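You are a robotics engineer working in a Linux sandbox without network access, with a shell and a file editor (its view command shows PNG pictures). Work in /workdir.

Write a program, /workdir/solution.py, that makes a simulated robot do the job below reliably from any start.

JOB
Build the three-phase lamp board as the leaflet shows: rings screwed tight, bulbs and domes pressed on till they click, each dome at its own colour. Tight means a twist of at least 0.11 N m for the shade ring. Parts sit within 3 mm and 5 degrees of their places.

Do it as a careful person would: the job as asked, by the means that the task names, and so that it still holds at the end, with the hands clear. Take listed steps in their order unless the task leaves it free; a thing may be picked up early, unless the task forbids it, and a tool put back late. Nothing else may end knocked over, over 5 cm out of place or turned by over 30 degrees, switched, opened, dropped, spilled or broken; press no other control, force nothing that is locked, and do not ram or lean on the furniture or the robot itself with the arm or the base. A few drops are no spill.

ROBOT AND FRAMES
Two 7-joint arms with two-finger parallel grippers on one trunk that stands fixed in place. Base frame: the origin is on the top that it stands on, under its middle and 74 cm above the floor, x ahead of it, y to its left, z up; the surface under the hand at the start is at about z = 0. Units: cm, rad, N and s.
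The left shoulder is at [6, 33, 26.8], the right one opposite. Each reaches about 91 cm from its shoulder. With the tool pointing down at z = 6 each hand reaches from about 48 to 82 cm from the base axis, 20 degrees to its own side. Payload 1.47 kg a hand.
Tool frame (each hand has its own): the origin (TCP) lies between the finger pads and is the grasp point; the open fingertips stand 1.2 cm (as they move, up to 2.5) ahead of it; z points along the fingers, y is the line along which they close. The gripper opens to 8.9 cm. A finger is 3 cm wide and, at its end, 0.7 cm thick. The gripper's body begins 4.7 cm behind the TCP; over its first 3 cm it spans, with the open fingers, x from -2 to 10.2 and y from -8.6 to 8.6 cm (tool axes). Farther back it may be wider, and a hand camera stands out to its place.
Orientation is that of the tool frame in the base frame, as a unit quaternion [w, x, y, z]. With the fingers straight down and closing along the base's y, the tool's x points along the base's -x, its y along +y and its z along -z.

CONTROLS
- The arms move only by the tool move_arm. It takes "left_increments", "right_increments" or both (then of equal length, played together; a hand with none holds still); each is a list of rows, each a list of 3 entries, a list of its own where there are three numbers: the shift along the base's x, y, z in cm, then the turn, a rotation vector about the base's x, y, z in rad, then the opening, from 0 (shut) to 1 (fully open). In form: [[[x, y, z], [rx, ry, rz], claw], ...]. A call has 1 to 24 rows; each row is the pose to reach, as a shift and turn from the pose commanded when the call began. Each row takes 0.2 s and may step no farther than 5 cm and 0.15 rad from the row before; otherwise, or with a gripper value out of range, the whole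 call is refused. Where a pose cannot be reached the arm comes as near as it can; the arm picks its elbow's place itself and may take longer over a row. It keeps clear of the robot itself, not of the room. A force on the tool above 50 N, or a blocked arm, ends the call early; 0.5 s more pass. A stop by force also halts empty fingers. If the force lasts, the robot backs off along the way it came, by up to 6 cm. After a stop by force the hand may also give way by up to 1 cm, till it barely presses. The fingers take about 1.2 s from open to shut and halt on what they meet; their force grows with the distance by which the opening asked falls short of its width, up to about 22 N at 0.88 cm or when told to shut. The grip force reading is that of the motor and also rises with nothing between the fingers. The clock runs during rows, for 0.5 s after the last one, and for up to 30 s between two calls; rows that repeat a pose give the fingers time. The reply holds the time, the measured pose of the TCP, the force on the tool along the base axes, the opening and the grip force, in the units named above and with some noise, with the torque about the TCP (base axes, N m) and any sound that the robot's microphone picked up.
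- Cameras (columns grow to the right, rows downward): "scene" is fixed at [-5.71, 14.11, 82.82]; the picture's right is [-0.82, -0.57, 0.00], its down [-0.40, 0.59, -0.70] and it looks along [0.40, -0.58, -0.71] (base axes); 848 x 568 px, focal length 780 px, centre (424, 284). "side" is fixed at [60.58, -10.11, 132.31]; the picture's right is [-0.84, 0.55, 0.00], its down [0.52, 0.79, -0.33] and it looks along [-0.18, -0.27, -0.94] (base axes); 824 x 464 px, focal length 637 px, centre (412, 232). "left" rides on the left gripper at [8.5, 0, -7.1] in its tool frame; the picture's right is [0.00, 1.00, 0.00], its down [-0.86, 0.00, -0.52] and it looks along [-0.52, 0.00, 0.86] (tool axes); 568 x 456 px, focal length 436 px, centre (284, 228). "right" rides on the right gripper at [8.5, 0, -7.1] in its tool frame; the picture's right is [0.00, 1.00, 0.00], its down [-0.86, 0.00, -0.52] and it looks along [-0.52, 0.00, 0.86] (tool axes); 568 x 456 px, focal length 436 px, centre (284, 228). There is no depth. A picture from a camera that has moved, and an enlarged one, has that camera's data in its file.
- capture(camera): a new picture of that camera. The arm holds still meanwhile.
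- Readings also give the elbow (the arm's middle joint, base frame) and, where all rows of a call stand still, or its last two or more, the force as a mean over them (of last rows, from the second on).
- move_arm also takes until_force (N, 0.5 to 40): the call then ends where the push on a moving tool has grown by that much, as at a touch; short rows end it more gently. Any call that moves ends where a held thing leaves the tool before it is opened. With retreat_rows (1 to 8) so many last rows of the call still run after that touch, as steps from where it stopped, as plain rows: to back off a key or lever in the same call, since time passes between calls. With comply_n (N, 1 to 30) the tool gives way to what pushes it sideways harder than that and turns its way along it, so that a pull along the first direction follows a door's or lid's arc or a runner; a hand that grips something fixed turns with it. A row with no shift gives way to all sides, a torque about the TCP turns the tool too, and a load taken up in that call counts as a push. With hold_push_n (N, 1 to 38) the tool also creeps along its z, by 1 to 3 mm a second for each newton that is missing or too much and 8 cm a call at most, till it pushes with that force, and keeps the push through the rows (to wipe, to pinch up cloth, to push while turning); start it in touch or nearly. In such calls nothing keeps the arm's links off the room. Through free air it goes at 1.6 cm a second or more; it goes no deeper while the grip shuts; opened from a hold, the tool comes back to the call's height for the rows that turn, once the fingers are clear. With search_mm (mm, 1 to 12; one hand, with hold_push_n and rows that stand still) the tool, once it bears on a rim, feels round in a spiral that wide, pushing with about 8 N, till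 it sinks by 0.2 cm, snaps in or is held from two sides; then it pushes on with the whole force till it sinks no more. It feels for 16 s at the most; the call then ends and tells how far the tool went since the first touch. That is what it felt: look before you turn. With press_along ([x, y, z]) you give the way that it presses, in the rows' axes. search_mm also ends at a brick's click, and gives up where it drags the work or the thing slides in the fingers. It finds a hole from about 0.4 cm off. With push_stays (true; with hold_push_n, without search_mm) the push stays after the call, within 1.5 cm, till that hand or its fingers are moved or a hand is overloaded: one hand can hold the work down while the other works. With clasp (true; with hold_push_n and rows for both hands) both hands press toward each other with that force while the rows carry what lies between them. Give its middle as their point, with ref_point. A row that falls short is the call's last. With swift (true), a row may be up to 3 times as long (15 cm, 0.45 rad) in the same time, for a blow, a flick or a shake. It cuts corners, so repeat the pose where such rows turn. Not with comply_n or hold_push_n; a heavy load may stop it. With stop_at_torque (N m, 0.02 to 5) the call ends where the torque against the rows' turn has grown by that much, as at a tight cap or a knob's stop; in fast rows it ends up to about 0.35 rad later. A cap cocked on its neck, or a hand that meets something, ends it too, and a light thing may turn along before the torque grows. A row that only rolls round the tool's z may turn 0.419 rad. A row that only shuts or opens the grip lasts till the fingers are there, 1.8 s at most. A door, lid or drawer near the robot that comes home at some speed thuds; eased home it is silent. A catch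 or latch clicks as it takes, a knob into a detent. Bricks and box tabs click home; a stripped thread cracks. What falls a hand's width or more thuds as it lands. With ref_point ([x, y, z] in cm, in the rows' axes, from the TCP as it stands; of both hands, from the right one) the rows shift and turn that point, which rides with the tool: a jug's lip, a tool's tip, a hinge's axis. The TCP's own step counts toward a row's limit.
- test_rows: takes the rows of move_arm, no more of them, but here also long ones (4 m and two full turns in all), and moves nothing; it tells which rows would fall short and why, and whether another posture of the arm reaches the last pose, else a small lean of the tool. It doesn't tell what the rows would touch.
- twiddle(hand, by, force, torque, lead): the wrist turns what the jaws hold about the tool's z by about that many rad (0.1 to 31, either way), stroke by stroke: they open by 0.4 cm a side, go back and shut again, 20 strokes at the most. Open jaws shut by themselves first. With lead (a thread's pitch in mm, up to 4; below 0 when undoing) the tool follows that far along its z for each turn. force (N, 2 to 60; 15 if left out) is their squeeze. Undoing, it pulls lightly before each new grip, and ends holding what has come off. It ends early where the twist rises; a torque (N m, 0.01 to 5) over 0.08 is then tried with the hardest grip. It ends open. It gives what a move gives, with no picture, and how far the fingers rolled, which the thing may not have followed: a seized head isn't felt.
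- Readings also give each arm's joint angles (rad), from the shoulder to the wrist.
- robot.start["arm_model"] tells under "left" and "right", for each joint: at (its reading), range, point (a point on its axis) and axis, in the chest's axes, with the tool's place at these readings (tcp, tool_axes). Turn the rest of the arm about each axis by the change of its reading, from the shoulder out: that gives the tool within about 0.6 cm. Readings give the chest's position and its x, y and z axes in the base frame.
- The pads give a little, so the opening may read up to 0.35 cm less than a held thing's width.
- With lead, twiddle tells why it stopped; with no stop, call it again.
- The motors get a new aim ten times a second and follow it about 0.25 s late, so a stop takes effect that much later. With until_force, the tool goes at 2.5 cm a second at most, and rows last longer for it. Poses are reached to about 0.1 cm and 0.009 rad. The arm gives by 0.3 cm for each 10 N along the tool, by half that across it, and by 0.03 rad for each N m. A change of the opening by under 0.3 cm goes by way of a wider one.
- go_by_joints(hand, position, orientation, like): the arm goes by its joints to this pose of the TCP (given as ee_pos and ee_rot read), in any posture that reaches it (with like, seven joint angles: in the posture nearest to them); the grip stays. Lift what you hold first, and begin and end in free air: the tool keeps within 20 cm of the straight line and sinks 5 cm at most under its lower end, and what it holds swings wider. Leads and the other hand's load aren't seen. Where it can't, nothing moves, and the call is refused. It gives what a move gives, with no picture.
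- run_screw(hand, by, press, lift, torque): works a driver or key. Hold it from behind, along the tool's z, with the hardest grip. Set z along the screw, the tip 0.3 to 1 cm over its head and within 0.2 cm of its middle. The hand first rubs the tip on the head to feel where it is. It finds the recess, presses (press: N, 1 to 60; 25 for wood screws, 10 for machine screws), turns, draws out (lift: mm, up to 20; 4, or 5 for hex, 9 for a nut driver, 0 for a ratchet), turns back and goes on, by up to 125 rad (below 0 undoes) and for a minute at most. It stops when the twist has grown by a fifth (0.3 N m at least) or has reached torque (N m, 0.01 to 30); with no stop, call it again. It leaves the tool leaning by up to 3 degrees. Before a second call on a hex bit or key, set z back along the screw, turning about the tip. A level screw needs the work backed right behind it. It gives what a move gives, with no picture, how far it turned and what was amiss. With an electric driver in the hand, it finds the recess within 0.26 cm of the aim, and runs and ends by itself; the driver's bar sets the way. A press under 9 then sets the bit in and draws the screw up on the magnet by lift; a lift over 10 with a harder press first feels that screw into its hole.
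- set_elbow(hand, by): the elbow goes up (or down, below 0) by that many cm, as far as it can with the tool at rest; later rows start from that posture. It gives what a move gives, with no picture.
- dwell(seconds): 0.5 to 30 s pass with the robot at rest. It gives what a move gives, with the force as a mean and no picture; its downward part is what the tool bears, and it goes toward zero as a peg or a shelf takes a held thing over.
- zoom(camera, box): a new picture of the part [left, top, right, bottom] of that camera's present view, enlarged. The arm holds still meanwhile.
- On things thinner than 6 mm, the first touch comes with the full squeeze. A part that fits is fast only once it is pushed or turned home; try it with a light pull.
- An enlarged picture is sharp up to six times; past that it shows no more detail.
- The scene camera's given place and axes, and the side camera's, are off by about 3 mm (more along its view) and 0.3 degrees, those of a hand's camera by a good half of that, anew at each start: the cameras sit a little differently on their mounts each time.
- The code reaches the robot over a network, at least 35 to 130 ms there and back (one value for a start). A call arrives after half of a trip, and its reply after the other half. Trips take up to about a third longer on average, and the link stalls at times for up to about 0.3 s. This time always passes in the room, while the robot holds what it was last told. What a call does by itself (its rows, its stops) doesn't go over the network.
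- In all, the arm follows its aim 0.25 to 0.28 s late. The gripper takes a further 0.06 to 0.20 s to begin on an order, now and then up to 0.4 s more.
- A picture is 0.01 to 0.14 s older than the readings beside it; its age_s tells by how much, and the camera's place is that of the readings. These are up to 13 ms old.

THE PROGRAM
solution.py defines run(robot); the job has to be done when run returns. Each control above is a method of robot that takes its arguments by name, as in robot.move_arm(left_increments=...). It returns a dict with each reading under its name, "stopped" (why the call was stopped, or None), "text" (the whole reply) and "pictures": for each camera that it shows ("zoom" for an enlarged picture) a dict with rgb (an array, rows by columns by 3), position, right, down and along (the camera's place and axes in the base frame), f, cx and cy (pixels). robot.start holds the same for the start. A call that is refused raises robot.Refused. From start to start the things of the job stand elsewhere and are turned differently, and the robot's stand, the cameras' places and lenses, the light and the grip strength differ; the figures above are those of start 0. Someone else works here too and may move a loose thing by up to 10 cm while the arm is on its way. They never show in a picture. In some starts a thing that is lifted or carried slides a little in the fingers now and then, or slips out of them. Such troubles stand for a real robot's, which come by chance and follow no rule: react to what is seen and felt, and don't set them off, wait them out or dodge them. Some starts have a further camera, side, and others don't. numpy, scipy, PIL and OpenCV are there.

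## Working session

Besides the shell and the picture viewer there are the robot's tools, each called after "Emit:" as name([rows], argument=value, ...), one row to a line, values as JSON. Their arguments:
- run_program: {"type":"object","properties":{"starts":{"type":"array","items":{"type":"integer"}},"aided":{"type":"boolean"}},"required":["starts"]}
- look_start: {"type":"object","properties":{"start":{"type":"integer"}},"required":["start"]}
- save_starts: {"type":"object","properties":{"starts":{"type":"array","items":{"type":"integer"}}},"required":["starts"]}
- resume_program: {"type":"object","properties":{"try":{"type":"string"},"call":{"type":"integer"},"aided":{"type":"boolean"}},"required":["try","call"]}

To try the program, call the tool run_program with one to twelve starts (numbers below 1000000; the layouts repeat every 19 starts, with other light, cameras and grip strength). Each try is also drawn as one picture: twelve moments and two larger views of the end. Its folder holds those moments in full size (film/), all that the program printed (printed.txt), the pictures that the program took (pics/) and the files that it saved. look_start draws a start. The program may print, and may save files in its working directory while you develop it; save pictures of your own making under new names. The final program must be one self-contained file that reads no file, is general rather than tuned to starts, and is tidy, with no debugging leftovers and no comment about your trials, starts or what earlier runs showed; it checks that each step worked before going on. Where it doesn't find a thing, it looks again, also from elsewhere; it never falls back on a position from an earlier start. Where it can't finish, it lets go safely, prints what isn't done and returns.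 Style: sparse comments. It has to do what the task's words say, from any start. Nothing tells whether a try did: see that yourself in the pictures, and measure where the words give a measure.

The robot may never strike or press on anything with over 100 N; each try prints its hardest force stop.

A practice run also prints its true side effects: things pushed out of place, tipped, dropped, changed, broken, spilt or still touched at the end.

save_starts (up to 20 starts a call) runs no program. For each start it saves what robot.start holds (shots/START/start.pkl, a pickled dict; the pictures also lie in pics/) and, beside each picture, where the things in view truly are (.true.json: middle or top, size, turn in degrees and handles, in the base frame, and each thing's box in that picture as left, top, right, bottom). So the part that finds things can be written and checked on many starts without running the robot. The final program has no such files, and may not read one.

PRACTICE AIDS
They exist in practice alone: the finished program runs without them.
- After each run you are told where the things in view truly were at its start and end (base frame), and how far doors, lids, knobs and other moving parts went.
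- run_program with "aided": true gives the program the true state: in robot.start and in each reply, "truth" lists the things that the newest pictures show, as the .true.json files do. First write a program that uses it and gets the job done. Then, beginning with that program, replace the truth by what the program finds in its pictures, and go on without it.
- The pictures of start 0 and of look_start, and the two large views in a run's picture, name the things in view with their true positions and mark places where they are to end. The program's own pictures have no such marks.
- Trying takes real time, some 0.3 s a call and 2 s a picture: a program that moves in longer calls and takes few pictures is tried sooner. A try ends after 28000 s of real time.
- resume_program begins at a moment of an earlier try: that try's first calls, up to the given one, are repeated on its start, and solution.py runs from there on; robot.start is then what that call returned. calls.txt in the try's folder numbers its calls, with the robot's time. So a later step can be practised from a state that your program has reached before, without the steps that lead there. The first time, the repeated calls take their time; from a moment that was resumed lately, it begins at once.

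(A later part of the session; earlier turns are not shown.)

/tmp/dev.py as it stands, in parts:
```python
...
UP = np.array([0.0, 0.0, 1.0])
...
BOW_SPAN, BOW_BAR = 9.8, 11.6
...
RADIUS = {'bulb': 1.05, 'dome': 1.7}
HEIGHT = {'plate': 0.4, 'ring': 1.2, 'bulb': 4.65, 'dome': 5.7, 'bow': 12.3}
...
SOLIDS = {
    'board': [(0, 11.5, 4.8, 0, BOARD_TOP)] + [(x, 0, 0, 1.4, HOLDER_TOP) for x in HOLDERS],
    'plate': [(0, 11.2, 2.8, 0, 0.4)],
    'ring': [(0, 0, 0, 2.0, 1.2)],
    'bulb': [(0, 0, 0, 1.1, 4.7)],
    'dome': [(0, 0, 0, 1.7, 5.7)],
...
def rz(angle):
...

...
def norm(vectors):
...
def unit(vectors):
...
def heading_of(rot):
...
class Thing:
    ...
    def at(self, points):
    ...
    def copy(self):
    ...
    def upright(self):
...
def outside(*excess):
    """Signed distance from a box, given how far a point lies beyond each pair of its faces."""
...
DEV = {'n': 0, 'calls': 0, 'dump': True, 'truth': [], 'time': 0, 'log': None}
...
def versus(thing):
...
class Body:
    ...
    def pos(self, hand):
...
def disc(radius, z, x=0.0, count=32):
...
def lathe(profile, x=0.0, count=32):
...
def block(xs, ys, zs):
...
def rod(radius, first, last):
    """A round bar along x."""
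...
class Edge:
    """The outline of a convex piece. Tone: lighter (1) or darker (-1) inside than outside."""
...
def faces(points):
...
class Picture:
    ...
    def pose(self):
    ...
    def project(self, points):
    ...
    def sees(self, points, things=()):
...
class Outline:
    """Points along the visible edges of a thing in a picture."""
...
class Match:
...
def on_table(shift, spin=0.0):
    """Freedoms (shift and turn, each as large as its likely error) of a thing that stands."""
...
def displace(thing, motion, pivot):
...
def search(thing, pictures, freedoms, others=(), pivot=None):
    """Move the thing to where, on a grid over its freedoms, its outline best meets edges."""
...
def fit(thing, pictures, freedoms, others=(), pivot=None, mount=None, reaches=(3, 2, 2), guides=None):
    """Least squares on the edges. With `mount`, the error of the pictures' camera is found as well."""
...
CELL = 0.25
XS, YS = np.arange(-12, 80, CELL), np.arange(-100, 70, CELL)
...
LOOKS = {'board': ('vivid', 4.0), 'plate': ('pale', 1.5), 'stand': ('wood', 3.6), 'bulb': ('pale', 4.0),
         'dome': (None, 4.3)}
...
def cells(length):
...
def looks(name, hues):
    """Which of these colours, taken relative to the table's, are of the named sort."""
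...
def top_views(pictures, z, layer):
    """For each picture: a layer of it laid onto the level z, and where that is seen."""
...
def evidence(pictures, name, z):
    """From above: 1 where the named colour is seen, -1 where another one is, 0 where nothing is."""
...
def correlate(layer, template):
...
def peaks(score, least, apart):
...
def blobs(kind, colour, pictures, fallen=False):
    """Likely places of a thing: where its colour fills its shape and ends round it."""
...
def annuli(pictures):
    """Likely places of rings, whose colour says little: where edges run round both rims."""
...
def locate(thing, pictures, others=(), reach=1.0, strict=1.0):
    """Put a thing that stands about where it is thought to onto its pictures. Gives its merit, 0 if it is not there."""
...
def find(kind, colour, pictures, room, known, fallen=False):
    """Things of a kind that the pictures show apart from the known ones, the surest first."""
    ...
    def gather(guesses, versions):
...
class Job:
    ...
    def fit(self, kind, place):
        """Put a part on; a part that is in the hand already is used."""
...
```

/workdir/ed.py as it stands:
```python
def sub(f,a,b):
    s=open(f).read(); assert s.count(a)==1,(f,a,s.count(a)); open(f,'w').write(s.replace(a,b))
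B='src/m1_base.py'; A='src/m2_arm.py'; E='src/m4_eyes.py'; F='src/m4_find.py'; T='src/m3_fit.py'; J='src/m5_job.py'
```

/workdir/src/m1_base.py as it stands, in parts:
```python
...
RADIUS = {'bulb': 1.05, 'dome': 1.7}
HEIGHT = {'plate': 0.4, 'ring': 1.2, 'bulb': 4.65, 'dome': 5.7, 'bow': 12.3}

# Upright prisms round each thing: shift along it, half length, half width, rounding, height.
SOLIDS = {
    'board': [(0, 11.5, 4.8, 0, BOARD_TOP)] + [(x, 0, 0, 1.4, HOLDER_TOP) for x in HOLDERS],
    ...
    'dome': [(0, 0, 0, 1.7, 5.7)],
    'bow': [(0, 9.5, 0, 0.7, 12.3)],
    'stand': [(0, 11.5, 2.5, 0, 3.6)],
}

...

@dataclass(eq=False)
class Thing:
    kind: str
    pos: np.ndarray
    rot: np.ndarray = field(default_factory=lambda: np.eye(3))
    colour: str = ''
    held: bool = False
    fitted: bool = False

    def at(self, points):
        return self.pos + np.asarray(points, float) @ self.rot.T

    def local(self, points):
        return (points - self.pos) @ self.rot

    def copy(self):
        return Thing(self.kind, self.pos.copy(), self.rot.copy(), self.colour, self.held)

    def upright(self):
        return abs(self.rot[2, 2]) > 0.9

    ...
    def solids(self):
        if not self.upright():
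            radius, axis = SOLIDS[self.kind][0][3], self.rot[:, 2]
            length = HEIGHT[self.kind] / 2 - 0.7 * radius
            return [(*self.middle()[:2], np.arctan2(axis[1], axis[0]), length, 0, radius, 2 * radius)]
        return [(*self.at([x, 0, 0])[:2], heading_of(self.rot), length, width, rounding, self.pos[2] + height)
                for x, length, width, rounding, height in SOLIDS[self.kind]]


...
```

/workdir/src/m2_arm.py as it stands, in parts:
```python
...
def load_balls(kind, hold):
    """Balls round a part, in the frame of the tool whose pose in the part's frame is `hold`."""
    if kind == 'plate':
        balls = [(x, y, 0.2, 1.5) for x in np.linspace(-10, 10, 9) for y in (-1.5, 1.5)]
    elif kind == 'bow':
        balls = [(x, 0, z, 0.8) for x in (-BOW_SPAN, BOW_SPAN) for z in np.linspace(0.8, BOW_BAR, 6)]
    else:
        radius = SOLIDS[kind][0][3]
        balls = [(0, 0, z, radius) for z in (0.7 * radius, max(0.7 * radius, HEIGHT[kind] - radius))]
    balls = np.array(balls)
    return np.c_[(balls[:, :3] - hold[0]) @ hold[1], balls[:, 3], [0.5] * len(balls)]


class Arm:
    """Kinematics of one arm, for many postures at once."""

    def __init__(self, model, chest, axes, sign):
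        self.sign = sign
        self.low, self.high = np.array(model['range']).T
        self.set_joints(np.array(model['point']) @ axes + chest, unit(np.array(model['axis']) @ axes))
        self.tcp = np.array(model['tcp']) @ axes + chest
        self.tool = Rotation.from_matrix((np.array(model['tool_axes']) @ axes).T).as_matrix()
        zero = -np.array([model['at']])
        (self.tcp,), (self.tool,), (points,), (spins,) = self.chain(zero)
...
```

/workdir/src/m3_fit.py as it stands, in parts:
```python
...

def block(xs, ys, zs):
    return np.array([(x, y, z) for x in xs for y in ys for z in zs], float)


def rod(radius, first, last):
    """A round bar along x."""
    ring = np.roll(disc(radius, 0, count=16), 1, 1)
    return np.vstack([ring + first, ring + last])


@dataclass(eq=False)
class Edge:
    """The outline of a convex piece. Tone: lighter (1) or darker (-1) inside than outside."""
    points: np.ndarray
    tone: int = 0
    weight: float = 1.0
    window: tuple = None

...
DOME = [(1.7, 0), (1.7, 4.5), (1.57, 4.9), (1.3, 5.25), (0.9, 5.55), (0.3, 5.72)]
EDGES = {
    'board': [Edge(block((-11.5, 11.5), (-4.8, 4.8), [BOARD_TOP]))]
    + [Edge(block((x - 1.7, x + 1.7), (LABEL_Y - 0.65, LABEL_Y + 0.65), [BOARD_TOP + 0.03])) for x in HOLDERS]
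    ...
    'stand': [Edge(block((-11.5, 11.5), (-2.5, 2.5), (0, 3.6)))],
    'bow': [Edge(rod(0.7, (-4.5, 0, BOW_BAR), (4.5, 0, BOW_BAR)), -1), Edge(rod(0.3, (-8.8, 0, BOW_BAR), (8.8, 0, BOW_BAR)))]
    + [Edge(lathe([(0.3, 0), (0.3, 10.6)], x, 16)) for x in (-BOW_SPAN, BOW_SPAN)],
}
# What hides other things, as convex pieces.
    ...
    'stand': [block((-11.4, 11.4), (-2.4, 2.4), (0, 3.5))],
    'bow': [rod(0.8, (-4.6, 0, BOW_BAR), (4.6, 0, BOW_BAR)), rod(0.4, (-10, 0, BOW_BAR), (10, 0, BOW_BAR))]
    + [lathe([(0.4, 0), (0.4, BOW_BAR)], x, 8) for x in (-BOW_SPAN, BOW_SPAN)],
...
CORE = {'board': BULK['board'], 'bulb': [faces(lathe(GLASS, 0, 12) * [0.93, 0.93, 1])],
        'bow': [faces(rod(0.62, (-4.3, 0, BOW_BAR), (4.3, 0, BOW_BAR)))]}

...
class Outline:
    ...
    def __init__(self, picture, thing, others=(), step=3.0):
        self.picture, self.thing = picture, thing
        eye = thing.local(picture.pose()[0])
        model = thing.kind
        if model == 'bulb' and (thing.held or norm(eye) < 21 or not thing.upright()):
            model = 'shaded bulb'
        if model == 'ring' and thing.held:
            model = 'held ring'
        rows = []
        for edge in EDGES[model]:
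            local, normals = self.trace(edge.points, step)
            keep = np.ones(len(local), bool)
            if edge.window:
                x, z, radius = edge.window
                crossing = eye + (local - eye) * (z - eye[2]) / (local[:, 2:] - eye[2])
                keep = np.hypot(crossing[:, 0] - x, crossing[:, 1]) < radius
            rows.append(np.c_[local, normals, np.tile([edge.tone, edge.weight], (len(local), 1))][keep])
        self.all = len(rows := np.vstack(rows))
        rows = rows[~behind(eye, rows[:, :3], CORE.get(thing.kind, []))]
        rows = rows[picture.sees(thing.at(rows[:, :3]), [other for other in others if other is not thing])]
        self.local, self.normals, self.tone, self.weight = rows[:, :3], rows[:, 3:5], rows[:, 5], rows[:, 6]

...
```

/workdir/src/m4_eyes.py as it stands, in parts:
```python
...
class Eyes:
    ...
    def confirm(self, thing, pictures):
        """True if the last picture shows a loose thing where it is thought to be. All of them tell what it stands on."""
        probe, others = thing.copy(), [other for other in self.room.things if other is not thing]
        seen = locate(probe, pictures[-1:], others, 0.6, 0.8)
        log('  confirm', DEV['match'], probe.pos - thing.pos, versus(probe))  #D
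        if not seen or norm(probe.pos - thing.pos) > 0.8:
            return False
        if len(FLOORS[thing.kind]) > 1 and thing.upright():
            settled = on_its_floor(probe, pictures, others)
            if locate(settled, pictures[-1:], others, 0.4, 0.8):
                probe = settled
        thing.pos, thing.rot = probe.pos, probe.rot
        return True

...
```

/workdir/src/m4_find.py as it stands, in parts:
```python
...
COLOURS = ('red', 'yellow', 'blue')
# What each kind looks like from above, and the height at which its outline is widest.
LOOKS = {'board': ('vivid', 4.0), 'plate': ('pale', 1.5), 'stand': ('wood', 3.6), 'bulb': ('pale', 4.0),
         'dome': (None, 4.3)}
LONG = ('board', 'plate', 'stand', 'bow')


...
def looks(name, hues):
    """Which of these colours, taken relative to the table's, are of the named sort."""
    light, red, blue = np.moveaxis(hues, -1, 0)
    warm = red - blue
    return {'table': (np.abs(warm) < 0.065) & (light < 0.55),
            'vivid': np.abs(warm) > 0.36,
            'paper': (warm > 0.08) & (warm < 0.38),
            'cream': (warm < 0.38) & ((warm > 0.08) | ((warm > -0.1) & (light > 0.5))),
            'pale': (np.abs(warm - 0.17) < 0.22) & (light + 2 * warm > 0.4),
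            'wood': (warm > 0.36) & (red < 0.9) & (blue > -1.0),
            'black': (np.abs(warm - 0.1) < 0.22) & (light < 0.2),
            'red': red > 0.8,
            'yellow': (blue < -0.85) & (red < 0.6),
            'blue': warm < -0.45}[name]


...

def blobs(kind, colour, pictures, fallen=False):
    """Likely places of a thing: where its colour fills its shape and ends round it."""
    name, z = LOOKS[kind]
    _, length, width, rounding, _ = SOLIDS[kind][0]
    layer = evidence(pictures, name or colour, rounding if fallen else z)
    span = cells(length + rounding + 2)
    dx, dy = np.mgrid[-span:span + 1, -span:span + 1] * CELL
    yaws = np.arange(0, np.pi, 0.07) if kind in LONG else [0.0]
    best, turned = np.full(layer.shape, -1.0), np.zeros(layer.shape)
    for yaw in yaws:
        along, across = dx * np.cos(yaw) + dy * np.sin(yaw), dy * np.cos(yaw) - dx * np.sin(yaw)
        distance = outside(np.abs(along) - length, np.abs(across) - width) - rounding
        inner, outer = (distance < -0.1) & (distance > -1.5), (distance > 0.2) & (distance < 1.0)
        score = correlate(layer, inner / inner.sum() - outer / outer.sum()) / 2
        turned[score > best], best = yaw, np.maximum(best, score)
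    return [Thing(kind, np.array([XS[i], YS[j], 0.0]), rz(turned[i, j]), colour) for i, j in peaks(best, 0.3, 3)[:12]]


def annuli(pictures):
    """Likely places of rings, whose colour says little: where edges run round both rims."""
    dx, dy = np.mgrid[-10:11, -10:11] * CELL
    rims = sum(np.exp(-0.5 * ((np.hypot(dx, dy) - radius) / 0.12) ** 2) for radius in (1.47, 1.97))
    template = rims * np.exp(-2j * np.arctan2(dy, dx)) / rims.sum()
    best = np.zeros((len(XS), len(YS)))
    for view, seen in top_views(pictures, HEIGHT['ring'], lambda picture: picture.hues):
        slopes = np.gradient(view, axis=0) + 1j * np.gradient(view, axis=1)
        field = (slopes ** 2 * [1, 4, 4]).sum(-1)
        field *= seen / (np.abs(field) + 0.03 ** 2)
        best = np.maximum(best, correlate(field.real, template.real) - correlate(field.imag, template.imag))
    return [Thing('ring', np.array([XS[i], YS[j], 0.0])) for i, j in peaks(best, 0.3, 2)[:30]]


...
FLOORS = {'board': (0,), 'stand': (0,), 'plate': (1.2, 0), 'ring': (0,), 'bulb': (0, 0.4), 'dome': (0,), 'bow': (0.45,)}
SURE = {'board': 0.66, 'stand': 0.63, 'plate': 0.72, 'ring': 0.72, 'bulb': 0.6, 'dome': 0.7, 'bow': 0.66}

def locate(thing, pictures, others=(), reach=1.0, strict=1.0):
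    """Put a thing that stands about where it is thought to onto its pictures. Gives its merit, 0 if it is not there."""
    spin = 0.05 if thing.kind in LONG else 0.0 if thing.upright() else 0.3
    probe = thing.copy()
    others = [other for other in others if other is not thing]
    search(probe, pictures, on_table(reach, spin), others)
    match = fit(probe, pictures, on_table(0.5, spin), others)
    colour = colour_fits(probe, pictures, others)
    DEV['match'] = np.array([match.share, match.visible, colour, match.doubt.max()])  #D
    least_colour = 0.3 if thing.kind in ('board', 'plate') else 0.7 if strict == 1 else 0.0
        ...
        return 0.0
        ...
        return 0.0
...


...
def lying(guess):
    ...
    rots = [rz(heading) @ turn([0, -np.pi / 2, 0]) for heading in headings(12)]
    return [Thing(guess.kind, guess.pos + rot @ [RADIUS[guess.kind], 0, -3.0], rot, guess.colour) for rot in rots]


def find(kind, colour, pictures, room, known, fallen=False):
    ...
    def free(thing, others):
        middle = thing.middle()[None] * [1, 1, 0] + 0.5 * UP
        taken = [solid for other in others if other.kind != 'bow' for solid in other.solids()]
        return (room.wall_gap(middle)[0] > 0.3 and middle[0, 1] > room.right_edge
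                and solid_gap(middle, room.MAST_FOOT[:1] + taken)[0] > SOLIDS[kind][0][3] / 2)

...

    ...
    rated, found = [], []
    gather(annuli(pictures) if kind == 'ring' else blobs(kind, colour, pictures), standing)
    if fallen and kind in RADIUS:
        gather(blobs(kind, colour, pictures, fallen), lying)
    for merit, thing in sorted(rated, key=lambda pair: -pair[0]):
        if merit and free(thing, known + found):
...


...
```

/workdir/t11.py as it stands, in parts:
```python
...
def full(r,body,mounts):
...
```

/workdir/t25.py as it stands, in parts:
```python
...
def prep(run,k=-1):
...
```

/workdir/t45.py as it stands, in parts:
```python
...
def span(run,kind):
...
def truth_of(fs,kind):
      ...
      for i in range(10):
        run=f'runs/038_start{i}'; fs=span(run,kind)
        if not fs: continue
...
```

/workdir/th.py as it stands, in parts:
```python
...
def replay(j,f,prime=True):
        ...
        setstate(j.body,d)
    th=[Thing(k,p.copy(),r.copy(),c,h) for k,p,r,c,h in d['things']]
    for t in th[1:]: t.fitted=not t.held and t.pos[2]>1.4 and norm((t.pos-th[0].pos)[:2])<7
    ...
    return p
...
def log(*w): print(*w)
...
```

View /workdir/v/a.png

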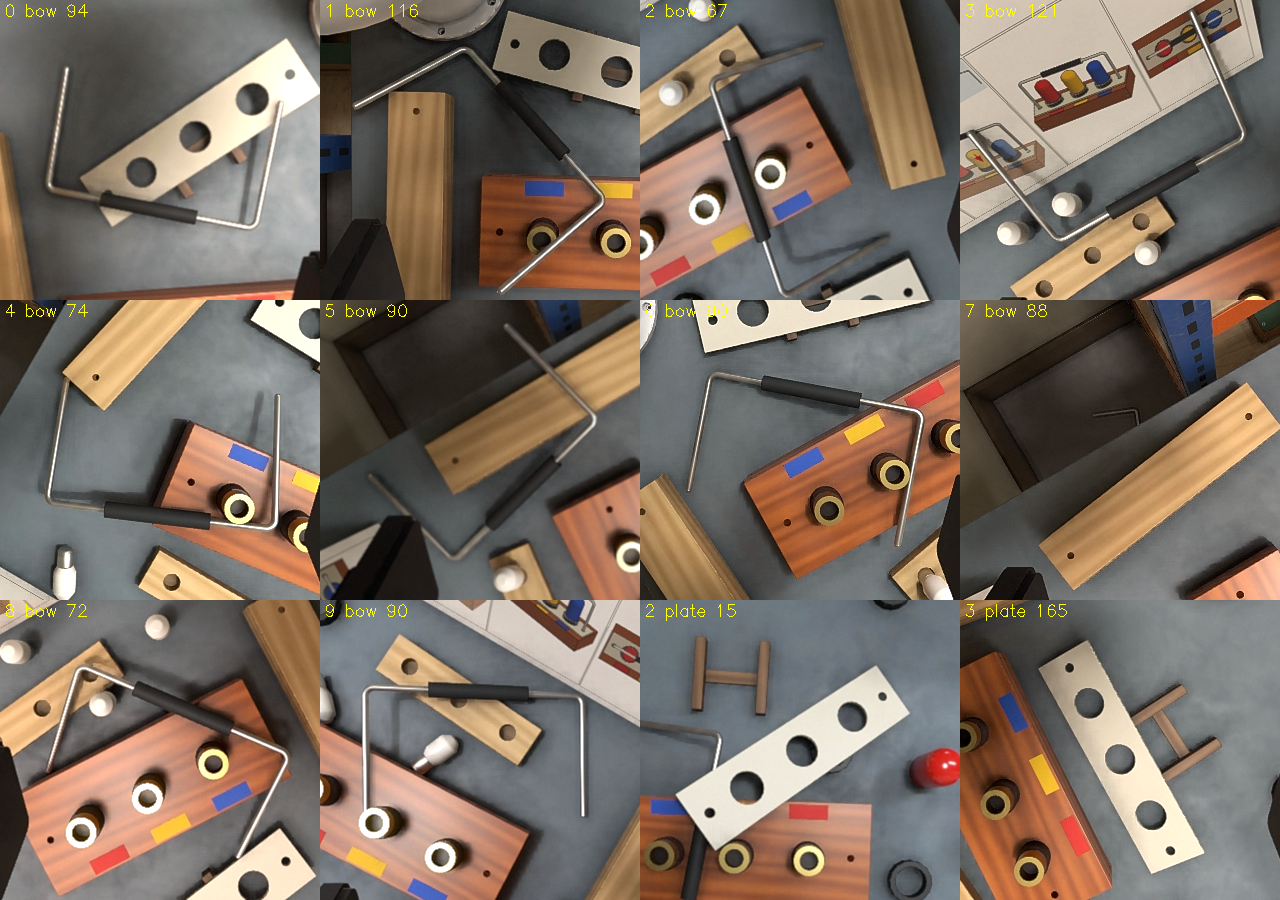

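```bash
cd /workdir && cp -r src src_bak_037 && cat > e1.py <<'E'
from ed import *
sub(B,"""    'bow': [(0, 9.5, 0, 0.7, 12.3)],
""","""    'bow': [(0, 9.5, 0, 0.7, 12.3)],
    'sleeve': [(0, 4.5, 0.7, 0, 12.3)],
""")
sub(B,"""@dataclass(eq=False)
class Thing:""",'''def block(xs, ys, zs):
    return np.array([(x, y, z) for x in xs for y in ys for z in zs], float)


def part_balls(kind):
    """Centres and radius of balls round a part."""
    if kind == 'plate':
        return block(np.linspace(-10, 10, 9), (-1.5, 1.5), [0.2]), 1.5
    if kind == 'bow':
        legs = block((-BOW_SPAN, BOW_SPAN), [0], np.linspace(0.8, BOW_BAR, 6))
        return np.vstack([legs, block(np.linspace(-7, 7, 6), [0], [BOW_BAR])]), 0.8
    radius = SOLIDS[kind][0][3]
    return block([0], [0], np.linspace(0.7 * radius, max(0.7 * radius, HEIGHT[kind] - radius), 3)), radius


@dataclass(eq=False)
class Thing:''')
sub(B,"""    held: bool = False
    fitted: bool = False
""","""    fallen: bool = False
    held: bool = False
    fitted: bool = False
""")
sub(B,"self.colour, self.held)","self.colour, self.fallen, self.held)")
s=open(B).read(); a=s.index("    def upright(self):"); b=s.index("        return [(*self.at([x, 0, 0])")
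s=s[:a]+'''    def askew(self):
        return self.fallen and self.kind in LONG

    def middle(self):
        return self.at([0, 0, MIDDLE[self.kind]]) if self.fallen else self.pos

    def bottom(self):
        _, length, width, rounding, height = SOLIDS[self.kind][0]
        x, y = length + rounding, width + rounding
        return self.at(block((-x, x), (-y, y), (0, height)))[:, 2].min()

    def solids(self):
        if self.fallen:
            centres, radius = part_balls(self.kind)
            return [(x, y, 0, 0, 0, radius, z + radius) for x, y, z in self.at(centres)]
'''+s[b:]
open(B,'w').write(s)
sub(B,"HEIGHT = {'plate': 0.4, 'ring': 1.2, 'bulb': 4.65, 'dome': 5.7, 'bow': 12.3}\n","""HEIGHT = {'plate': 0.4, 'ring': 1.2, 'bulb': 4.65, 'dome': 5.7, 'bow': 12.3}
MIDDLE = {'plate': 0.2, 'bulb': 2.3, 'dome': 2.85, 'bow': BOW_BAR, 'sleeve': BOW_BAR}
LONG = ('board', 'plate', 'stand', 'bow', 'sleeve')
""")
sub(T,"""def block(xs, ys, zs):
    return np.array([(x, y, z) for x in xs for y in ys for z in zs], float)


""","")
s=open(A).read(); a=s.index("    if kind == 'plate':\n        balls = [(x, y, 0.2"); b=s.index("\n\nclass Arm")
s=s[:a]+"""    centres, radius = part_balls(kind)
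    return np.c_[(centres - hold[0]) @ hold[1], np.tile([radius, 0.5], (len(centres), 1))]
"""+s[b:]
open(A,'w').write(s)
sub(T,"or not thing.upright()):","or thing.fallen):")
sub(T,"""    'bow': [Edge(rod(0.7, (-4.5, 0, BOW_BAR), (4.5, 0, BOW_BAR)), -1), Edge(rod(0.3, (-8.8, 0, BOW_BAR), (8.8, 0, BOW_BAR)))]
    + [Edge(lathe([(0.3, 0), (0.3, 10.6)], x, 16)) for x in (-BOW_SPAN, BOW_SPAN)],
""","""    'sleeve': BAR,
    'bow': BAR + [Edge(lathe([(0.3, 0), (0.3, 10.6)], x, 16)) for x in (-BOW_SPAN, BOW_SPAN)],
""")
sub(T,"EDGES = {\n","BAR = [Edge(rod(0.7, 4.5), -1), Edge(rod(0.3, 8.8))]\nEDGES = {\n")
sub(T,'''def rod(radius, first, last):
    """A round bar along x."""
    ring = np.roll(disc(radius, 0, count=16), 1, 1)
    return np.vstack([ring + first, ring + last])''','''def rod(radius, half_length):
    """A round piece of the bow's bar."""
    ring = np.roll(disc(radius, 0, count=16), 1, 1)
    return np.vstack([ring + (x, 0, BOW_BAR) for x in (-half_length, half_length)])''')
sub(T,"[rod(0.8, (-4.6, 0, BOW_BAR), (4.6, 0, BOW_BAR)), rod(0.4, (-10, 0, BOW_BAR), (10, 0, BOW_BAR))]","[rod(0.8, 4.6), rod(0.4, 10)]")
sub(T,"'bow': [faces(rod(0.62, (-4.3, 0, BOW_BAR), (4.3, 0, BOW_BAR)))]}","'bow': [faces(rod(0.62, 4.3))], 'sleeve': [faces(rod(0.62, 4.3))]}")
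sub(F,"""         'dome': (None, 4.3)}
LONG = ('board', 'plate', 'stand', 'bow')
""","""         'dome': (None, 4.3), 'sleeve': ('dark', 3.0)}
""")
sub(F,"""            'red': red > 0.8,""","""            'dark': (np.abs(warm - 0.05) < 0.2) * np.clip(0.4 - light, 0, 1),
            'red': red > 0.8,""")
sub(F,"""    spin = 0.05 if thing.kind in LONG else 0.0 if thing.upright() else 0.3
""","""    spin = 0.05 if thing.kind in LONG else 0.3 * thing.fallen
""")
sub(F,"match = fit(probe, pictures, on_table(0.5, spin), others)","match = fit(probe, pictures, ANY_WAY if thing.askew() else on_table(0.5, spin), others)")
sub(F,"""SURE = {""","""ANY_WAY = np.diag([0.5, 0.5, 0.5, 0.06, 0.06, 0.06])
SURE = {""")
sub(F,"""rot, guess.colour) for rot in rots]
""",'''rot, guess.colour, True)
            for rot in rots]


def propped(guess, picture, pictures, others):
    """The ways in which a plate or the bow's sleeve that one picture shows at a place may lie, at any height and slope."""
    middle = guess.pos + LOOKS[guess.kind][1] * UP
    bar = Thing(guess.kind, middle - MIDDLE[guess.kind] * UP, guess.rot, fallen=True)
    ray = unit(middle - picture.pose()[0])
    depth, slope = np.r_[6 * ray, 0, 0, 0], np.r_[0, 0, 0, 0.45 * unit(np.cross(ray, bar.rot[:, 0]))]
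    search(bar, [picture], np.vstack([on_table(0.6, 0.05), depth]), others)
    search(bar, pictures, np.array([depth, slope]), others)
    roll, things = np.r_[0, 0, 0, bar.rot[:, 0]], []
    for angle in (0,) if guess.kind == 'plate' else (0.9, 1.55, 2.2, -0.9, -1.55, -2.2):
        thing = Thing('plate' if guess.kind == 'plate' else 'bow', bar.pos, bar.rot, fallen=True)
        displace(thing, angle * roll, thing.middle())
        for scale in (1.0, 0.4):
            search(thing, pictures, scale * np.array([0.4 * roll, 0.3 * depth, 0.3 * slope]), others)
        things.append((fit(thing, pictures, 3 * ANY_WAY, others, reaches=(8, 6, 4, 3)).share, thing))
    return [max(things, key=lambda pair: pair[0])[1]]
''')
sub(F,"""        middle = thing.middle()[None] * [1, 1, 0] + 0.5 * UP
""","""        middle = thing.middle()[None] if thing.fallen else thing.pos[None] * [1, 1, 0] + 0.5 * UP
""")
sub(F,"> SOLIDS[kind][0][3] / 2)",">SOLIDS[kind][0][3] / 2 - thing.askew())".replace(">S","> S"))
sub(F,"""    gather(annuli(pictures) if kind == 'ring' else blobs(kind, colour, pictures), standing)
    if fallen and kind in RADIUS:
        gather(blobs(kind, colour, pictures, fallen), lying)
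""","""    if kind != 'bow':
        gather(annuli(pictures) if kind == 'ring' else blobs(kind, colour, pictures), standing)
    if fallen and kind in RADIUS:
        gather(blobs(kind, colour, pictures, fallen), lying)
    if fallen and kind in ('plate', 'bow'):
        for picture in pictures:
            if not any(merit > 1.15 for merit, _ in rated):
                for guess in blobs('sleeve' if kind == 'bow' else kind, '', [picture])[:3]:
                    rated += [(locate(thing, pictures, known), thing) for thing in propped(guess, picture, pictures, known)]
                    log('   propped', guess.pos, DEV['match'], versus(rated[-1][1]))  #D
""")
sub(E,"not thing.upright())","thing.fallen)")
sub(E,"and thing.upright():","and not thing.fallen:")
E
python3 e1.py && sed -i 's/th=\[Thing(k,p.copy(),r.copy(),c,h)/th=[Thing(k,p.copy(),r.copy(),c,False,h)/' th.py && cat > t46.py <<'E'
from t45 import *
kind=sys.argv[1]; ims=[]; quiet='v' not in sys.argv
def draw(p,t):
    im=np.ascontiguousarray(np.clip(p.rgb[:,:,::-1]*1.2,0,255).astype(np.uint8)); o=Outline(p,t,[],5)
    for u in p.project(t.at(o.local)): cv2.circle(im,tuple(np.round(u).astype(int)),0,(0,255,0),1)
    x,y=np.clip(p.project(t.at([0,0,HEIGHT[t.kind]/2]))-[160,150],0,[568-320,456-300]).astype(int); return im[y:y+300,x:x+320]
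for i in [int(a) for a in sys.argv[2:] if a.isdigit()]:
    run=f'runs/038_start{i}'; fs=span(run,kind)
    if not fs: continue
    j=prep(run,sorted(glob.glob(run+'/d*.pkl')).index(fs[0])); ps=[replay(j,f) for f in fs]; t=truth_of(fs,kind); DEV['truth']=[t] if t else []
    known=[x for x in j.room.things if x.kind in('board','stand')]
    keep=globals()['log']
    if quiet: tf.log=lambda *w:None
    for n in (4,len(ps)):
        t0=time.time(); f=find(kind,'',ps[:n],j.room,known,True)
        if f: break
    print(i,n,round(time.time()-t0),[(round(locate(x.copy(),ps[:n],known),2),x.fallen,versus(x).split('] ',1)[1]) for x in f[:2]])
    if f: ims.append(draw(min(ps,key=lambda p:norm(p.project(f[0].middle())-[284,228])),f[0]))
while len(ims)%4: ims.append(0*ims[0])
if ims: cv2.imwrite('v/a.png',np.vstack([np.hstack(ims[k:k+4]) for k in range(0,len(ims),4)]))
E
(python3 t46.py plate 1 2 3 4 5 6 7 8 9 > /tmp/p.txt 2>&1; ) & sleep 1; python3 t46.py bow 1 2 3 4 5 6 7 8 9 2>&1 | cut -c1-250; wait; cut -c1-250 /tmp/p.txt
```

```text
1 12 63 []
2 4 6 [(np.float64(1.17), True, 'yaw 168.8 tilt 65.9 | err [ 0.04  0.09 -0.13] yaw -11.0 tilt 67'), (np.float64(1.11), True, 'yaw 168.8 tilt 53.6 | err [ 0.23  0.64 -1.11] yaw -11.0 tilt 67 BIGERR')]
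3 4 12 [(np.float64(1.06), True, 'yaw 89.4 tilt 118.4 | err [ 0.08 -0.06 -0.15] yaw -91.0 tilt 121')]
4 4 11 [(np.float64(1.13), True, 'yaw 114.6 tilt 71.0 | err [-0.01  0.24 -0.27] yaw -64.0 tilt 74 BIGERR')]
5 12 58 []
6 4 12 [(np.float64(1.12), True, 'yaw 49.1 tilt 97.3 | err [-0.07 -0.07  1.08] yaw 49.0 tilt 90 BIGERR')]
7 12 63 []
8 4 11 [(np.float64(1.04), True, 'yaw 38.6 tilt 72.3 | err [-0.06  0.01  0.03] yaw 37.0 tilt 72')]
9 4 12 [(np.float64(1.11), True, 'yaw 120.5 tilt 91.7 | err [-0.01 -0.1   0.13] yaw -59.0 tilt 90'), (np.float64(1.15), True, 'yaw 120.6 tilt 87.1 | err [ 0.03 -0.14 -0.44] yaw -59.0 tilt 90 BIGERR')]
1 4 2 [(np.float64(1.24), False, 'yaw 43.7 tilt 0.0 | err [ 0.01 -0.03  0.  ] yaw -136.0 tilt 0'), (np.float64(1.06), False, 'yaw 43.6 tilt 0.0 | err [-8.66 -8.3   0.  ] yaw -136.0 tilt 0 BIGERR')]
2 4 4 [(np.float64(1.28), True, 'yaw 125.4 tilt 15.8 | err [-0.1   0.07  0.23] yaw -55.0 tilt 15')]
3 4 2 [(np.float64(1.23), False, 'yaw 88.8 tilt 0.0 | err [ 0.14 -0.03  0.5 ] yaw -91.0 tilt 165 BIGERR')]
4 4 2 [(np.float64(1.29), False, 'yaw 81.6 tilt 0.0 | err [-0.01  0.08 -0.  ] yaw -98.0 tilt 0'), (np.float64(1.12), False, 'yaw 81.5 tilt 0.0 | err [-0.04  0.15  1.2 ] yaw -98.0 tilt 0 BIGERR')]
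5 4 2 [(np.float64(1.25), False, 'yaw 98.6 tilt 0.0 | err [-0.04 -0.16  0.  ] yaw -81.0 tilt 0')]
6 4 1 [(np.float64(1.25), False, 'yaw 44.1 tilt 0.0 | err [0.08 0.02 0.  ] yaw -136.0 tilt 0')]
7 4 2 [(np.float64(1.18), False, 'yaw 88.5 tilt 0.0 | err [0.07 0.02 0.  ] yaw -92.0 tilt 0')]
8 4 2 [(np.float64(1.22), False, 'yaw 65.6 tilt 0.0 | err [ 0.04 -0.09  0.  ] yaw -114.0 tilt 0')]
9 4 2 [(np.float64(1.27), False, 'yaw 95.2 tilt 0.0 | err [-0.04  0.06 -0.  ] yaw -85.0 tilt 0'), (np.float64(1.11), False, 'yaw 95.0 tilt 0.0 | err [-0.08  0.13  1.2 ] yaw -85.0 tilt 0 BIGERR')]
```

```bash
cd /workdir && cat > t47.py <<'E'
from t45 import *
ims=[]
for i in (1,5):
    run=f'runs/038_start{i}'; fs=span(run,'bow')
    j=prep(run,sorted(glob.glob(run+'/d*.pkl')).index(fs[0])); ps=[replay(j,f) for f in fs]; t=truth_of(fs,'bow'); DEV['truth']=[t]
    print(i,t['centre'],t['yaw'],j.room.right_edge)
    for k,p in enumerate(ps):
        if not p.sees(np.array([t['centre']]))[0]: continue
        g=blobs('sleeve','',[p]); print(' ',k,[(x.pos[:2].round().tolist(),round(np.degrees(heading_of(x.rot)))) for x in g[:7]])
        if len(ims)<(2 if i==1 else 4): ims+=[np.hstack([p.rgb[:,:,::-1],np.dstack([(255*looks('dark',p.hues)).astype(np.uint8)]*3)])]
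cv2.imwrite('v/a.png',cv2.resize(np.vstack([np.hstack(ims[:2]),np.hstack(ims[2:4])]),None,fx=0.6,fy=0.6,interpolation=cv2.INTER_AREA))
E
python3 t47.py 2>&1 | cut -c1-220
```

```text
1 [22.8, -28.3, 4.9] 43.0 -41.75
  0 [([28.0, -30.0], 0), ([11.0, -22.0], 76), ([16.0, -31.0], 116), ([38.0, -31.0], 176), ([23.0, -38.0], 0), ([18.0, -22.0], 76), ([24.0, -27.0], 88)]
  5 [([17.0, -24.0], 76), ([24.0, -30.0], 176), ([20.0, -14.0], 76), ([21.0, -12.0], 76), ([44.0, -17.0], 88), ([36.0, -19.0], 88), ([32.0, 19.0], 4)]
  7 [([26.0, -45.0], 68), ([15.0, -44.0], 0), ([18.0, -44.0], 0), ([38.0, -49.0], 0), ([10.0, -40.0], 176), ([36.0, -49.0], 0), ([36.0, -46.0], 4)]
  8 [([24.0, -38.0], 0), ([28.0, -31.0], 4), ([20.0, -24.0], 36), ([21.0, -40.0], 0), ([17.0, -38.0], 124)]
5 [41.4, -36.4, 2.1] 14.0 -41.75
  1 [([39.0, -40.0], 0), ([35.0, -40.0], 4), ([44.0, -44.0], 0), ([48.0, -44.0], 0), ([32.0, -44.0], 68), ([40.0, -33.0], 0), ([40.0, -13.0], 88)]
  7 [([34.0, -41.0], 0), ([20.0, -44.0], 176), ([28.0, -40.0], 0), ([36.0, -48.0], 0), ([37.0, -48.0], 0), ([37.0, -48.0], 0), ([37.0, -48.0], 0)]
```

View /workdir/v/a.png

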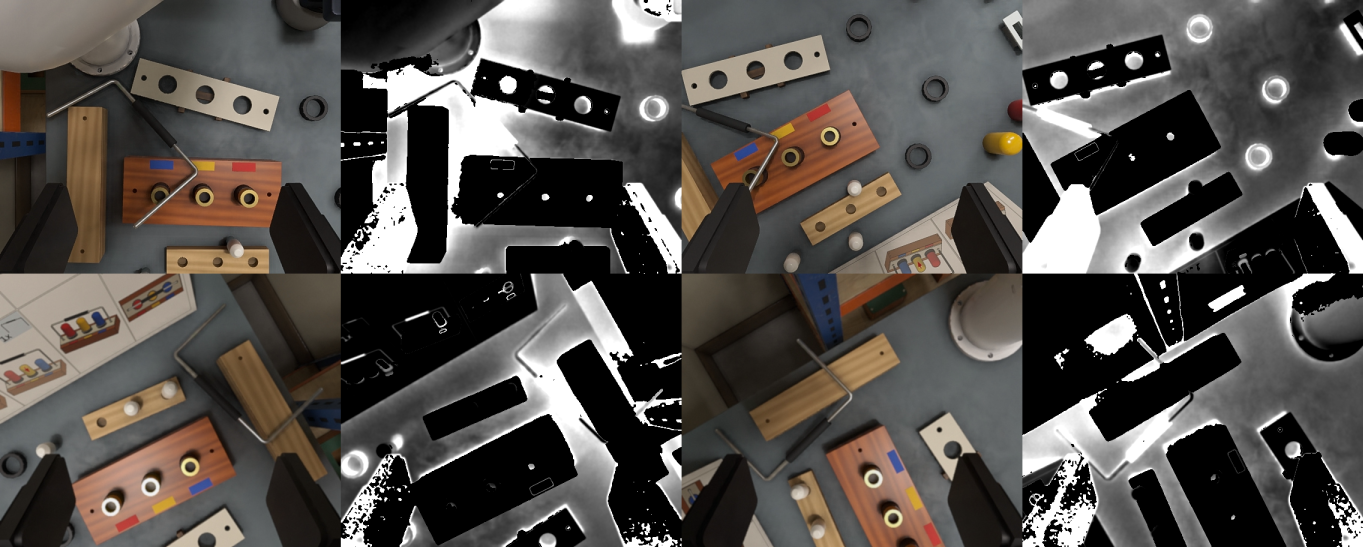

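```bash
cd /workdir && cat > e2.py <<'E'
from ed import *
sub(F,"""         'dome': (None, 4.3), 'sleeve': ('dark', 3.0)}""","""         'dome': (None, 4.3)}""")
sub(F,"""            'dark': (np.abs(warm - 0.05) < 0.2) * np.clip(0.4 - light, 0, 1),
""","")
s=open(F).read(); a=s.index("def blobs("); b=s.index("def annuli(")
s=s[:a]+'''def best_places(kind, colour, z, span, rate, least):
    """Where a template, given as a function of places along and across it, rates best at any of its turns."""
    dx, dy = np.mgrid[-cells(span):cells(span) + 1, -cells(span):cells(span) + 1] * CELL
    best, turned = np.full((len(XS), len(YS)), -1.0), np.zeros((len(XS), len(YS)))
    for yaw in np.arange(0, np.pi, 0.07) if kind in LONG else [0.0]:
        score = rate(dx * np.cos(yaw) + dy * np.sin(yaw), dy * np.cos(yaw) - dx * np.sin(yaw))
        turned[score > best], best = yaw, np.maximum(best, score)
    return [Thing(kind, np.array([XS[i], YS[j], z]), rz(turned[i, j]), colour) for i, j in peaks(best, least, 3)[:12]]


def blobs(kind, colour, pictures, fallen=False):
    """Likely places of a thing: where its colour fills its shape and ends round it."""
    def rate(along, across):
        distance = outside(np.abs(along) - length, np.abs(across) - width) - rounding
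        inner, outer = (distance < -0.1) & (distance > -1.5), (distance > 0.2) & (distance < 1.0)
        return correlate(layer, inner / inner.sum() - outer / outer.sum()) / 2

    name, z = LOOKS[kind]
    _, length, width, rounding, _ = SOLIDS[kind][0]
    layer = evidence(pictures, name or colour, rounding if fallen else z)
    return best_places(kind, colour, 0.0, length + rounding + 2, rate, 0.3)


def sleeves(picture):
    """Likely places of the bow's sleeve: a strip that is darker than both its sides and the bar at both its ends."""
    def rate(along, across):
        def mean(x, length, y, width):
            mask = (np.abs(along - x) < length) & (np.abs(across - y) < width)
            return correlate(light, mask / mask.sum())

        around = [mean(0, 4, y, 0.25) for y in (-1.1, 1.1)] + [mean(x, 1.5, 0, 0.25) for x in (-6.5, 6.5)]
        return (np.min(around, 0) - np.max([mean(x, 2, 0, 0.5) for x in (-2, 2)], 0)) * seen

    (light, seen), = top_views([picture], PROPPED, lambda picture: np.minimum(picture.hues[..., 0], 0.2))
    seen = ndimage.minimum_filter(seen, cells(5))
    return best_places('sleeve', '', 0.0, 8.5, rate, 0.08)


'''+s[b:]
s=s.replace("def best_places(kind, colour, z, span","def best_places(kind, colour, span").replace("YS[j], z]), rz(turned","YS[j], 0.0]), rz(turned").replace("best_places(kind, colour, 0.0,","best_places(kind, colour,").replace("'sleeve', '', 0.0, 8.5","'sleeve', '', 8.5")
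open(F,'w').write(s)
sub(F,"'plate': ('pale', 1.5)","'plate': ('pale', PROPPED)")
sub(F,"# What each kind looks like","PROPPED = 1.5\n# What each kind looks like")
sub(F,"guess.pos + LOOKS[guess.kind][1] * UP","guess.pos + PROPPED * UP")
sub(F,"for guess in blobs('sleeve' if kind == 'bow' else kind, '', [picture])[:3]:","for guess in (sleeves(picture) if kind == 'bow' else blobs(kind, '', [picture]))[:2]:")
E
python3 e2.py; sed -i "s/g=blobs('sleeve','',\[p\])/g=sleeves(p)/; s/^        if len(ims)<.*//; s/^cv2.imwrite.*//" t47.py; (python3 t47.py 2>&1 | cut -c1-220 > /tmp/p.txt) & python3 t46.py bow 1 2 3 4 5 6 8 9 2>&1 | sed 's/np.float64//g' | cut -c1-200; wait; cat /tmp/p.txt
```

```text
1 4 20 [((1.06), True, 'yaw 42.3 tilt 101.8 | err [-0.12 -0.74 -1.13] yaw 43.0 tilt 116 BIGERR')]
2 4 20 [((1.13), True, 'yaw 168.3 tilt 128.4 | err [0.01 0.81 5.47] yaw -11.0 tilt 67 BIGERR')]
3 4 21 [((1.06), True, 'yaw 88.5 tilt 122.9 | err [-0.24  0.02  0.93] yaw -91.0 tilt 121 BIGERR')]
4 12 42 [((1.15), True, 'yaw 115.4 tilt 74.9 | err [-0.05 -0.07  0.23] yaw -64.0 tilt 74')]
5 12 81 []
6 4 20 [((1.07), True, 'yaw 49.2 tilt 77.8 | err [-0.12 -0.01 -0.89] yaw 49.0 tilt 90 BIGERR')]
8 12 81 []
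9 4 21 [((1.15), True, 'yaw 120.5 tilt 88.4 | err [-0.11  0.07 -0.23] yaw -59.0 tilt 90'), ((1.11), True, 'yaw 120.7 tilt 91.3 | err [-0.06 -0.    0.06] yaw -59.0 tilt 90')]
1 [22.8, -28.3, 4.9] 43.0 -41.75
  0 [([19.0, -26.0], 48), ([31.0, -12.0], 0), ([31.0, -18.0], 152), ([38.0, -14.0], 100), ([35.0, -13.0], 164), ([18.0, 2.0], 0), ([32.0, -30.0], 164)]
  5 [([20.0, -25.0], 44), ([20.0, -13.0], 68), ([20.0, -10.0], 68), ([19.0, -15.0], 68), ([18.0, -21.0], 68), ([18.0, -18.0], 68), ([36.0, -16.0], 80)]
  7 [([30.0, -29.0], 0), ([19.0, -26.0], 56), ([24.0, -38.0], 4), ([17.0, -24.0], 68), ([36.0, -38.0], 172), ([30.0, -17.0], 0), ([27.0, -38.0], 8)]
  8 [([28.0, -29.0], 168), ([19.0, -26.0], 44), ([25.0, -25.0], 92), ([23.0, -38.0], 8), ([27.0, -38.0], 172), ([30.0, -22.0], 112), ([15.0, -28.0], 0)]
5 [41.4, -36.4, 2.1] 14.0 -41.75
  1 [([58.0, -19.0], 80), ([35.0, -29.0], 0), ([34.0, -28.0], 0), ([40.0, -13.0], 80), ([40.0, -16.0], 80), ([25.0, -19.0], 88), ([39.0, -28.0], 92)]
  7 [([34.0, -28.0], 0), ([40.0, -32.0], 20), ([22.0, -24.0], 0), ([32.0, -51.0], 80), ([35.0, -16.0], 168), ([47.0, -48.0], 96), ([45.0, -51.0], 164)]
```

```bash
cd /workdir && cat > t48.py <<'E'
from t45 import *
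TRUE={1:(19.5,-25.2,44),2:(34.8,-22.3,169),3:(48,-25.4,89),4:(40.9,-40,116),5:(40.2,-31.5,15),6:(23.4,-19,49),8:(39.1,-27.4,38),9:(48.7,-24.1,120)}
def v2(picture,w=0.5,eps=0.04):
    (light,seen),=top_views([picture],PROPPED+1,lambda p:p.hues[...,0])
    slopes=np.array(np.gradient(light)); slopes*=seen/(np.hypot(*slopes)+eps)
    def rate(along,across):
        normal=np.array([across[1,0]-across[0,0],across[0,1]-across[0,0]])/CELL
        slope=np.tensordot(normal,slopes,1)
        def mean(layer,x,length,y):
            m=(np.abs(along-x)<length)*np.exp(-0.5*((across-y)/0.15)**2); return correlate(layer,m/m.sum())
        sides=np.minimum(mean(slope,0,4.2,0.7),mean(-slope,0,4.2,-0.7))
        ends=np.minimum(*[mean(np.abs(slope),x,1.8,0) for x in (-6.7,6.7)])
        return sides+w*ends
    return best_places('sleeve','',8.5,rate,0.2)
for i in [int(a) for a in sys.argv[1:]]:
    run=f'runs/038_start{i}'; fs=span(run,'bow')
    j=prep(run,sorted(glob.glob(run+'/d*.pkl')).index(fs[0])); ps=[replay(j,f) for f in fs]; x,y,yaw=TRUE[i]; known=[t for t in j.room.things if t.kind in('board','stand')]
    for k,p in enumerate(ps):
        if not p.sees(np.array([[x,y,3.]]))[0]: continue
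        out=[]
        for fn in (sleeves,v2):
            g=fn(p); r=[n for n,t in enumerate(g) if norm(t.pos[:2]-[x,y])<2.8 and abs(np.sin(heading_of(t.rot)-np.radians(yaw)))<0.25]
            out.append(r[0] if r else None)
        sh=[]
        for t in g[:4]:
            m=t.pos+2.5*UP; bar=Thing('sleeve',m-BOW_BAR*UP,t.rot,fallen=True); ray=unit(m-p.pose()[0]); fr=np.vstack([on_table(0.6,0.05),np.r_[6*ray,0,0,0]])
            search(bar,[p],fr,known); f=fit(bar,[p],3*ANY_WAY,known,reaches=(4,3,2)); sh.append((round(f.share,2),round(f.visible,1)))
        print(i,k,out,np.array(sh).tolist())
E
(python3 t48.py 1 2 3 4 > /tmp/p.txt 2>&1) & python3 t48.py 5 6 8 9; wait; cat /tmp/p.txt
```

```text
5 1 [None, 2] [[0.65, 0.3], [0.62, 0.3], [0.84, 0.7], [0.48, 0.7]]
5 6 [None, None] [[0.78, 0.3], [0.6, 0.7], [0.4, 0.7], [0.63, 0.7]]
5 7 [1, 0] [[0.96, 0.7], [0.49, 0.7], [0.46, 0.6], [0.67, 0.3]]
6 0 [0, 0] [[0.75, 0.6], [0.41, 0.7], [0.42, 0.7], [0.5, 0.6]]
6 1 [None, 1] [[0.81, 0.4], [0.98, 0.6], [0.63, 0.4], [0.4, 0.4]]
6 4 [None, 9] [[0.16, 0.2], [1.0, 0.0], [0.4, 0.7], [0.34, 0.7]]
6 5 [0, 0] [[0.97, 0.6], [0.46, 0.7], [0.5, 0.7], [0.57, 0.4]]
6 7 [None, 0] [[0.97, 0.6], [0.5, 0.3], [0.44, 0.4], [0.63, 0.4]]
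6 8 [1, 1] [[0.33, 0.1], [0.82, 0.6], [0.33, 0.7], [0.46, 0.6]]
8 0 [None, None] [[0.72, 0.3], [0.55, 0.7], [1.0, 0.2], [0.46, 0.5]]
8 1 [None, None] [[0.89, 0.4], [0.71, 0.3], [0.55, 0.4], [0.5, 0.7]]
8 5 [None, 2] [[0.46, 0.7], [0.42, 0.7], [0.77, 0.4], [0.87, 0.3]]
8 7 [5, 2] [[0.5, 0.4], [0.39, 0.5], [0.74, 0.3], [0.5, 0.7]]
9 1 [1, 1] [[0.78, 0.3], [0.79, 0.7], [0.36, 0.7], [0.57, 0.3]]
9 2 [1, 0] [[0.8, 0.6], [0.89, 0.2], [0.55, 0.7], [0.67, 0.7]]
9 5 [0, 1] [[0.48, 0.7], [0.62, 0.6], [0.44, 0.7], [0.43, 0.7]]
9 6 [1, 1] [[0.76, 0.3], [0.87, 0.7], [0.36, 0.5], [0.62, 0.7]]
1 0 [0, 0] [[0.95, 0.6], [0.53, 0.7], [0.46, 0.7], [0.46, 0.7]]
1 1 [None, None] [[0.63, 0.4], [0.74, 0.4], [0.54, 0.7], [0.45, 0.3]]
1 5 [0, None] [[0.48, 0.7], [0.52, 0.7], [0.74, 0.5], [0.76, 0.3]]
1 7 [1, 0] [[0.94, 0.6], [0.62, 0.4], [0.66, 0.4], [0.66, 0.4]]
1 8 [1, 0] [[0.74, 0.6], [0.77, 0.6], [0.66, 0.3], [0.68, 0.4]]
2 0 [1, 4] [[0.53, 0.4], [0.4, 0.7], [0.59, 0.3], [0.93, 0.2]]
2 1 [1, 0] [[0.95, 0.3], [0.82, 0.3], [0.48, 0.4], [0.56, 0.7]]
2 2 [None, None] [[0.57, 0.3], [0.49, 0.4], [0.37, 0.7], [0.55, 0.7]]
2 3 [None, None] [[0.77, 0.2], [0.45, 0.4], [0.27, 0.7], [0.48, 0.4]]
2 5 [9, 2] [[0.4, 0.7], [0.47, 0.7], [0.7, 0.3], [0.37, 0.7]]
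2 6 [None, 8] [[0.67, 0.7], [0.78, 0.2], [0.58, 0.7], [0.55, 0.5]]
2 7 [1, 3] [[0.66, 0.6], [0.63, 0.6], [0.48, 0.5], [0.94, 0.3]]
3 1 [1, 2] [[0.76, 0.3], [0.86, 0.3], [0.91, 0.7], [0.52, 0.7]]
3 5 [0, 3] [[0.33, 0.7], [0.54, 0.7], [0.44, 0.7], [0.75, 0.5]]
3 6 [3, 1] [[0.95, 0.2], [0.85, 0.7], [0.53, 0.7], [0.66, 0.7]]
3 7 [1, None] [[0.75, 0.4], [0.67, 0.3], [0.59, 0.3], [0.51, 0.7]]
4 1 [None, 7] [[0.51, 0.7], [0.68, 0.3], [0.68, 0.3], [0.57, 0.3]]
4 5 [0, 1] [[0.51, 0.7], [0.86, 0.5], [0.48, 0.7], [0.57, 0.7]]
4 7 [3, 6] [[0.44, 0.6], [0.79, 0.4], [0.59, 0.7], [0.6, 0.4]]
```

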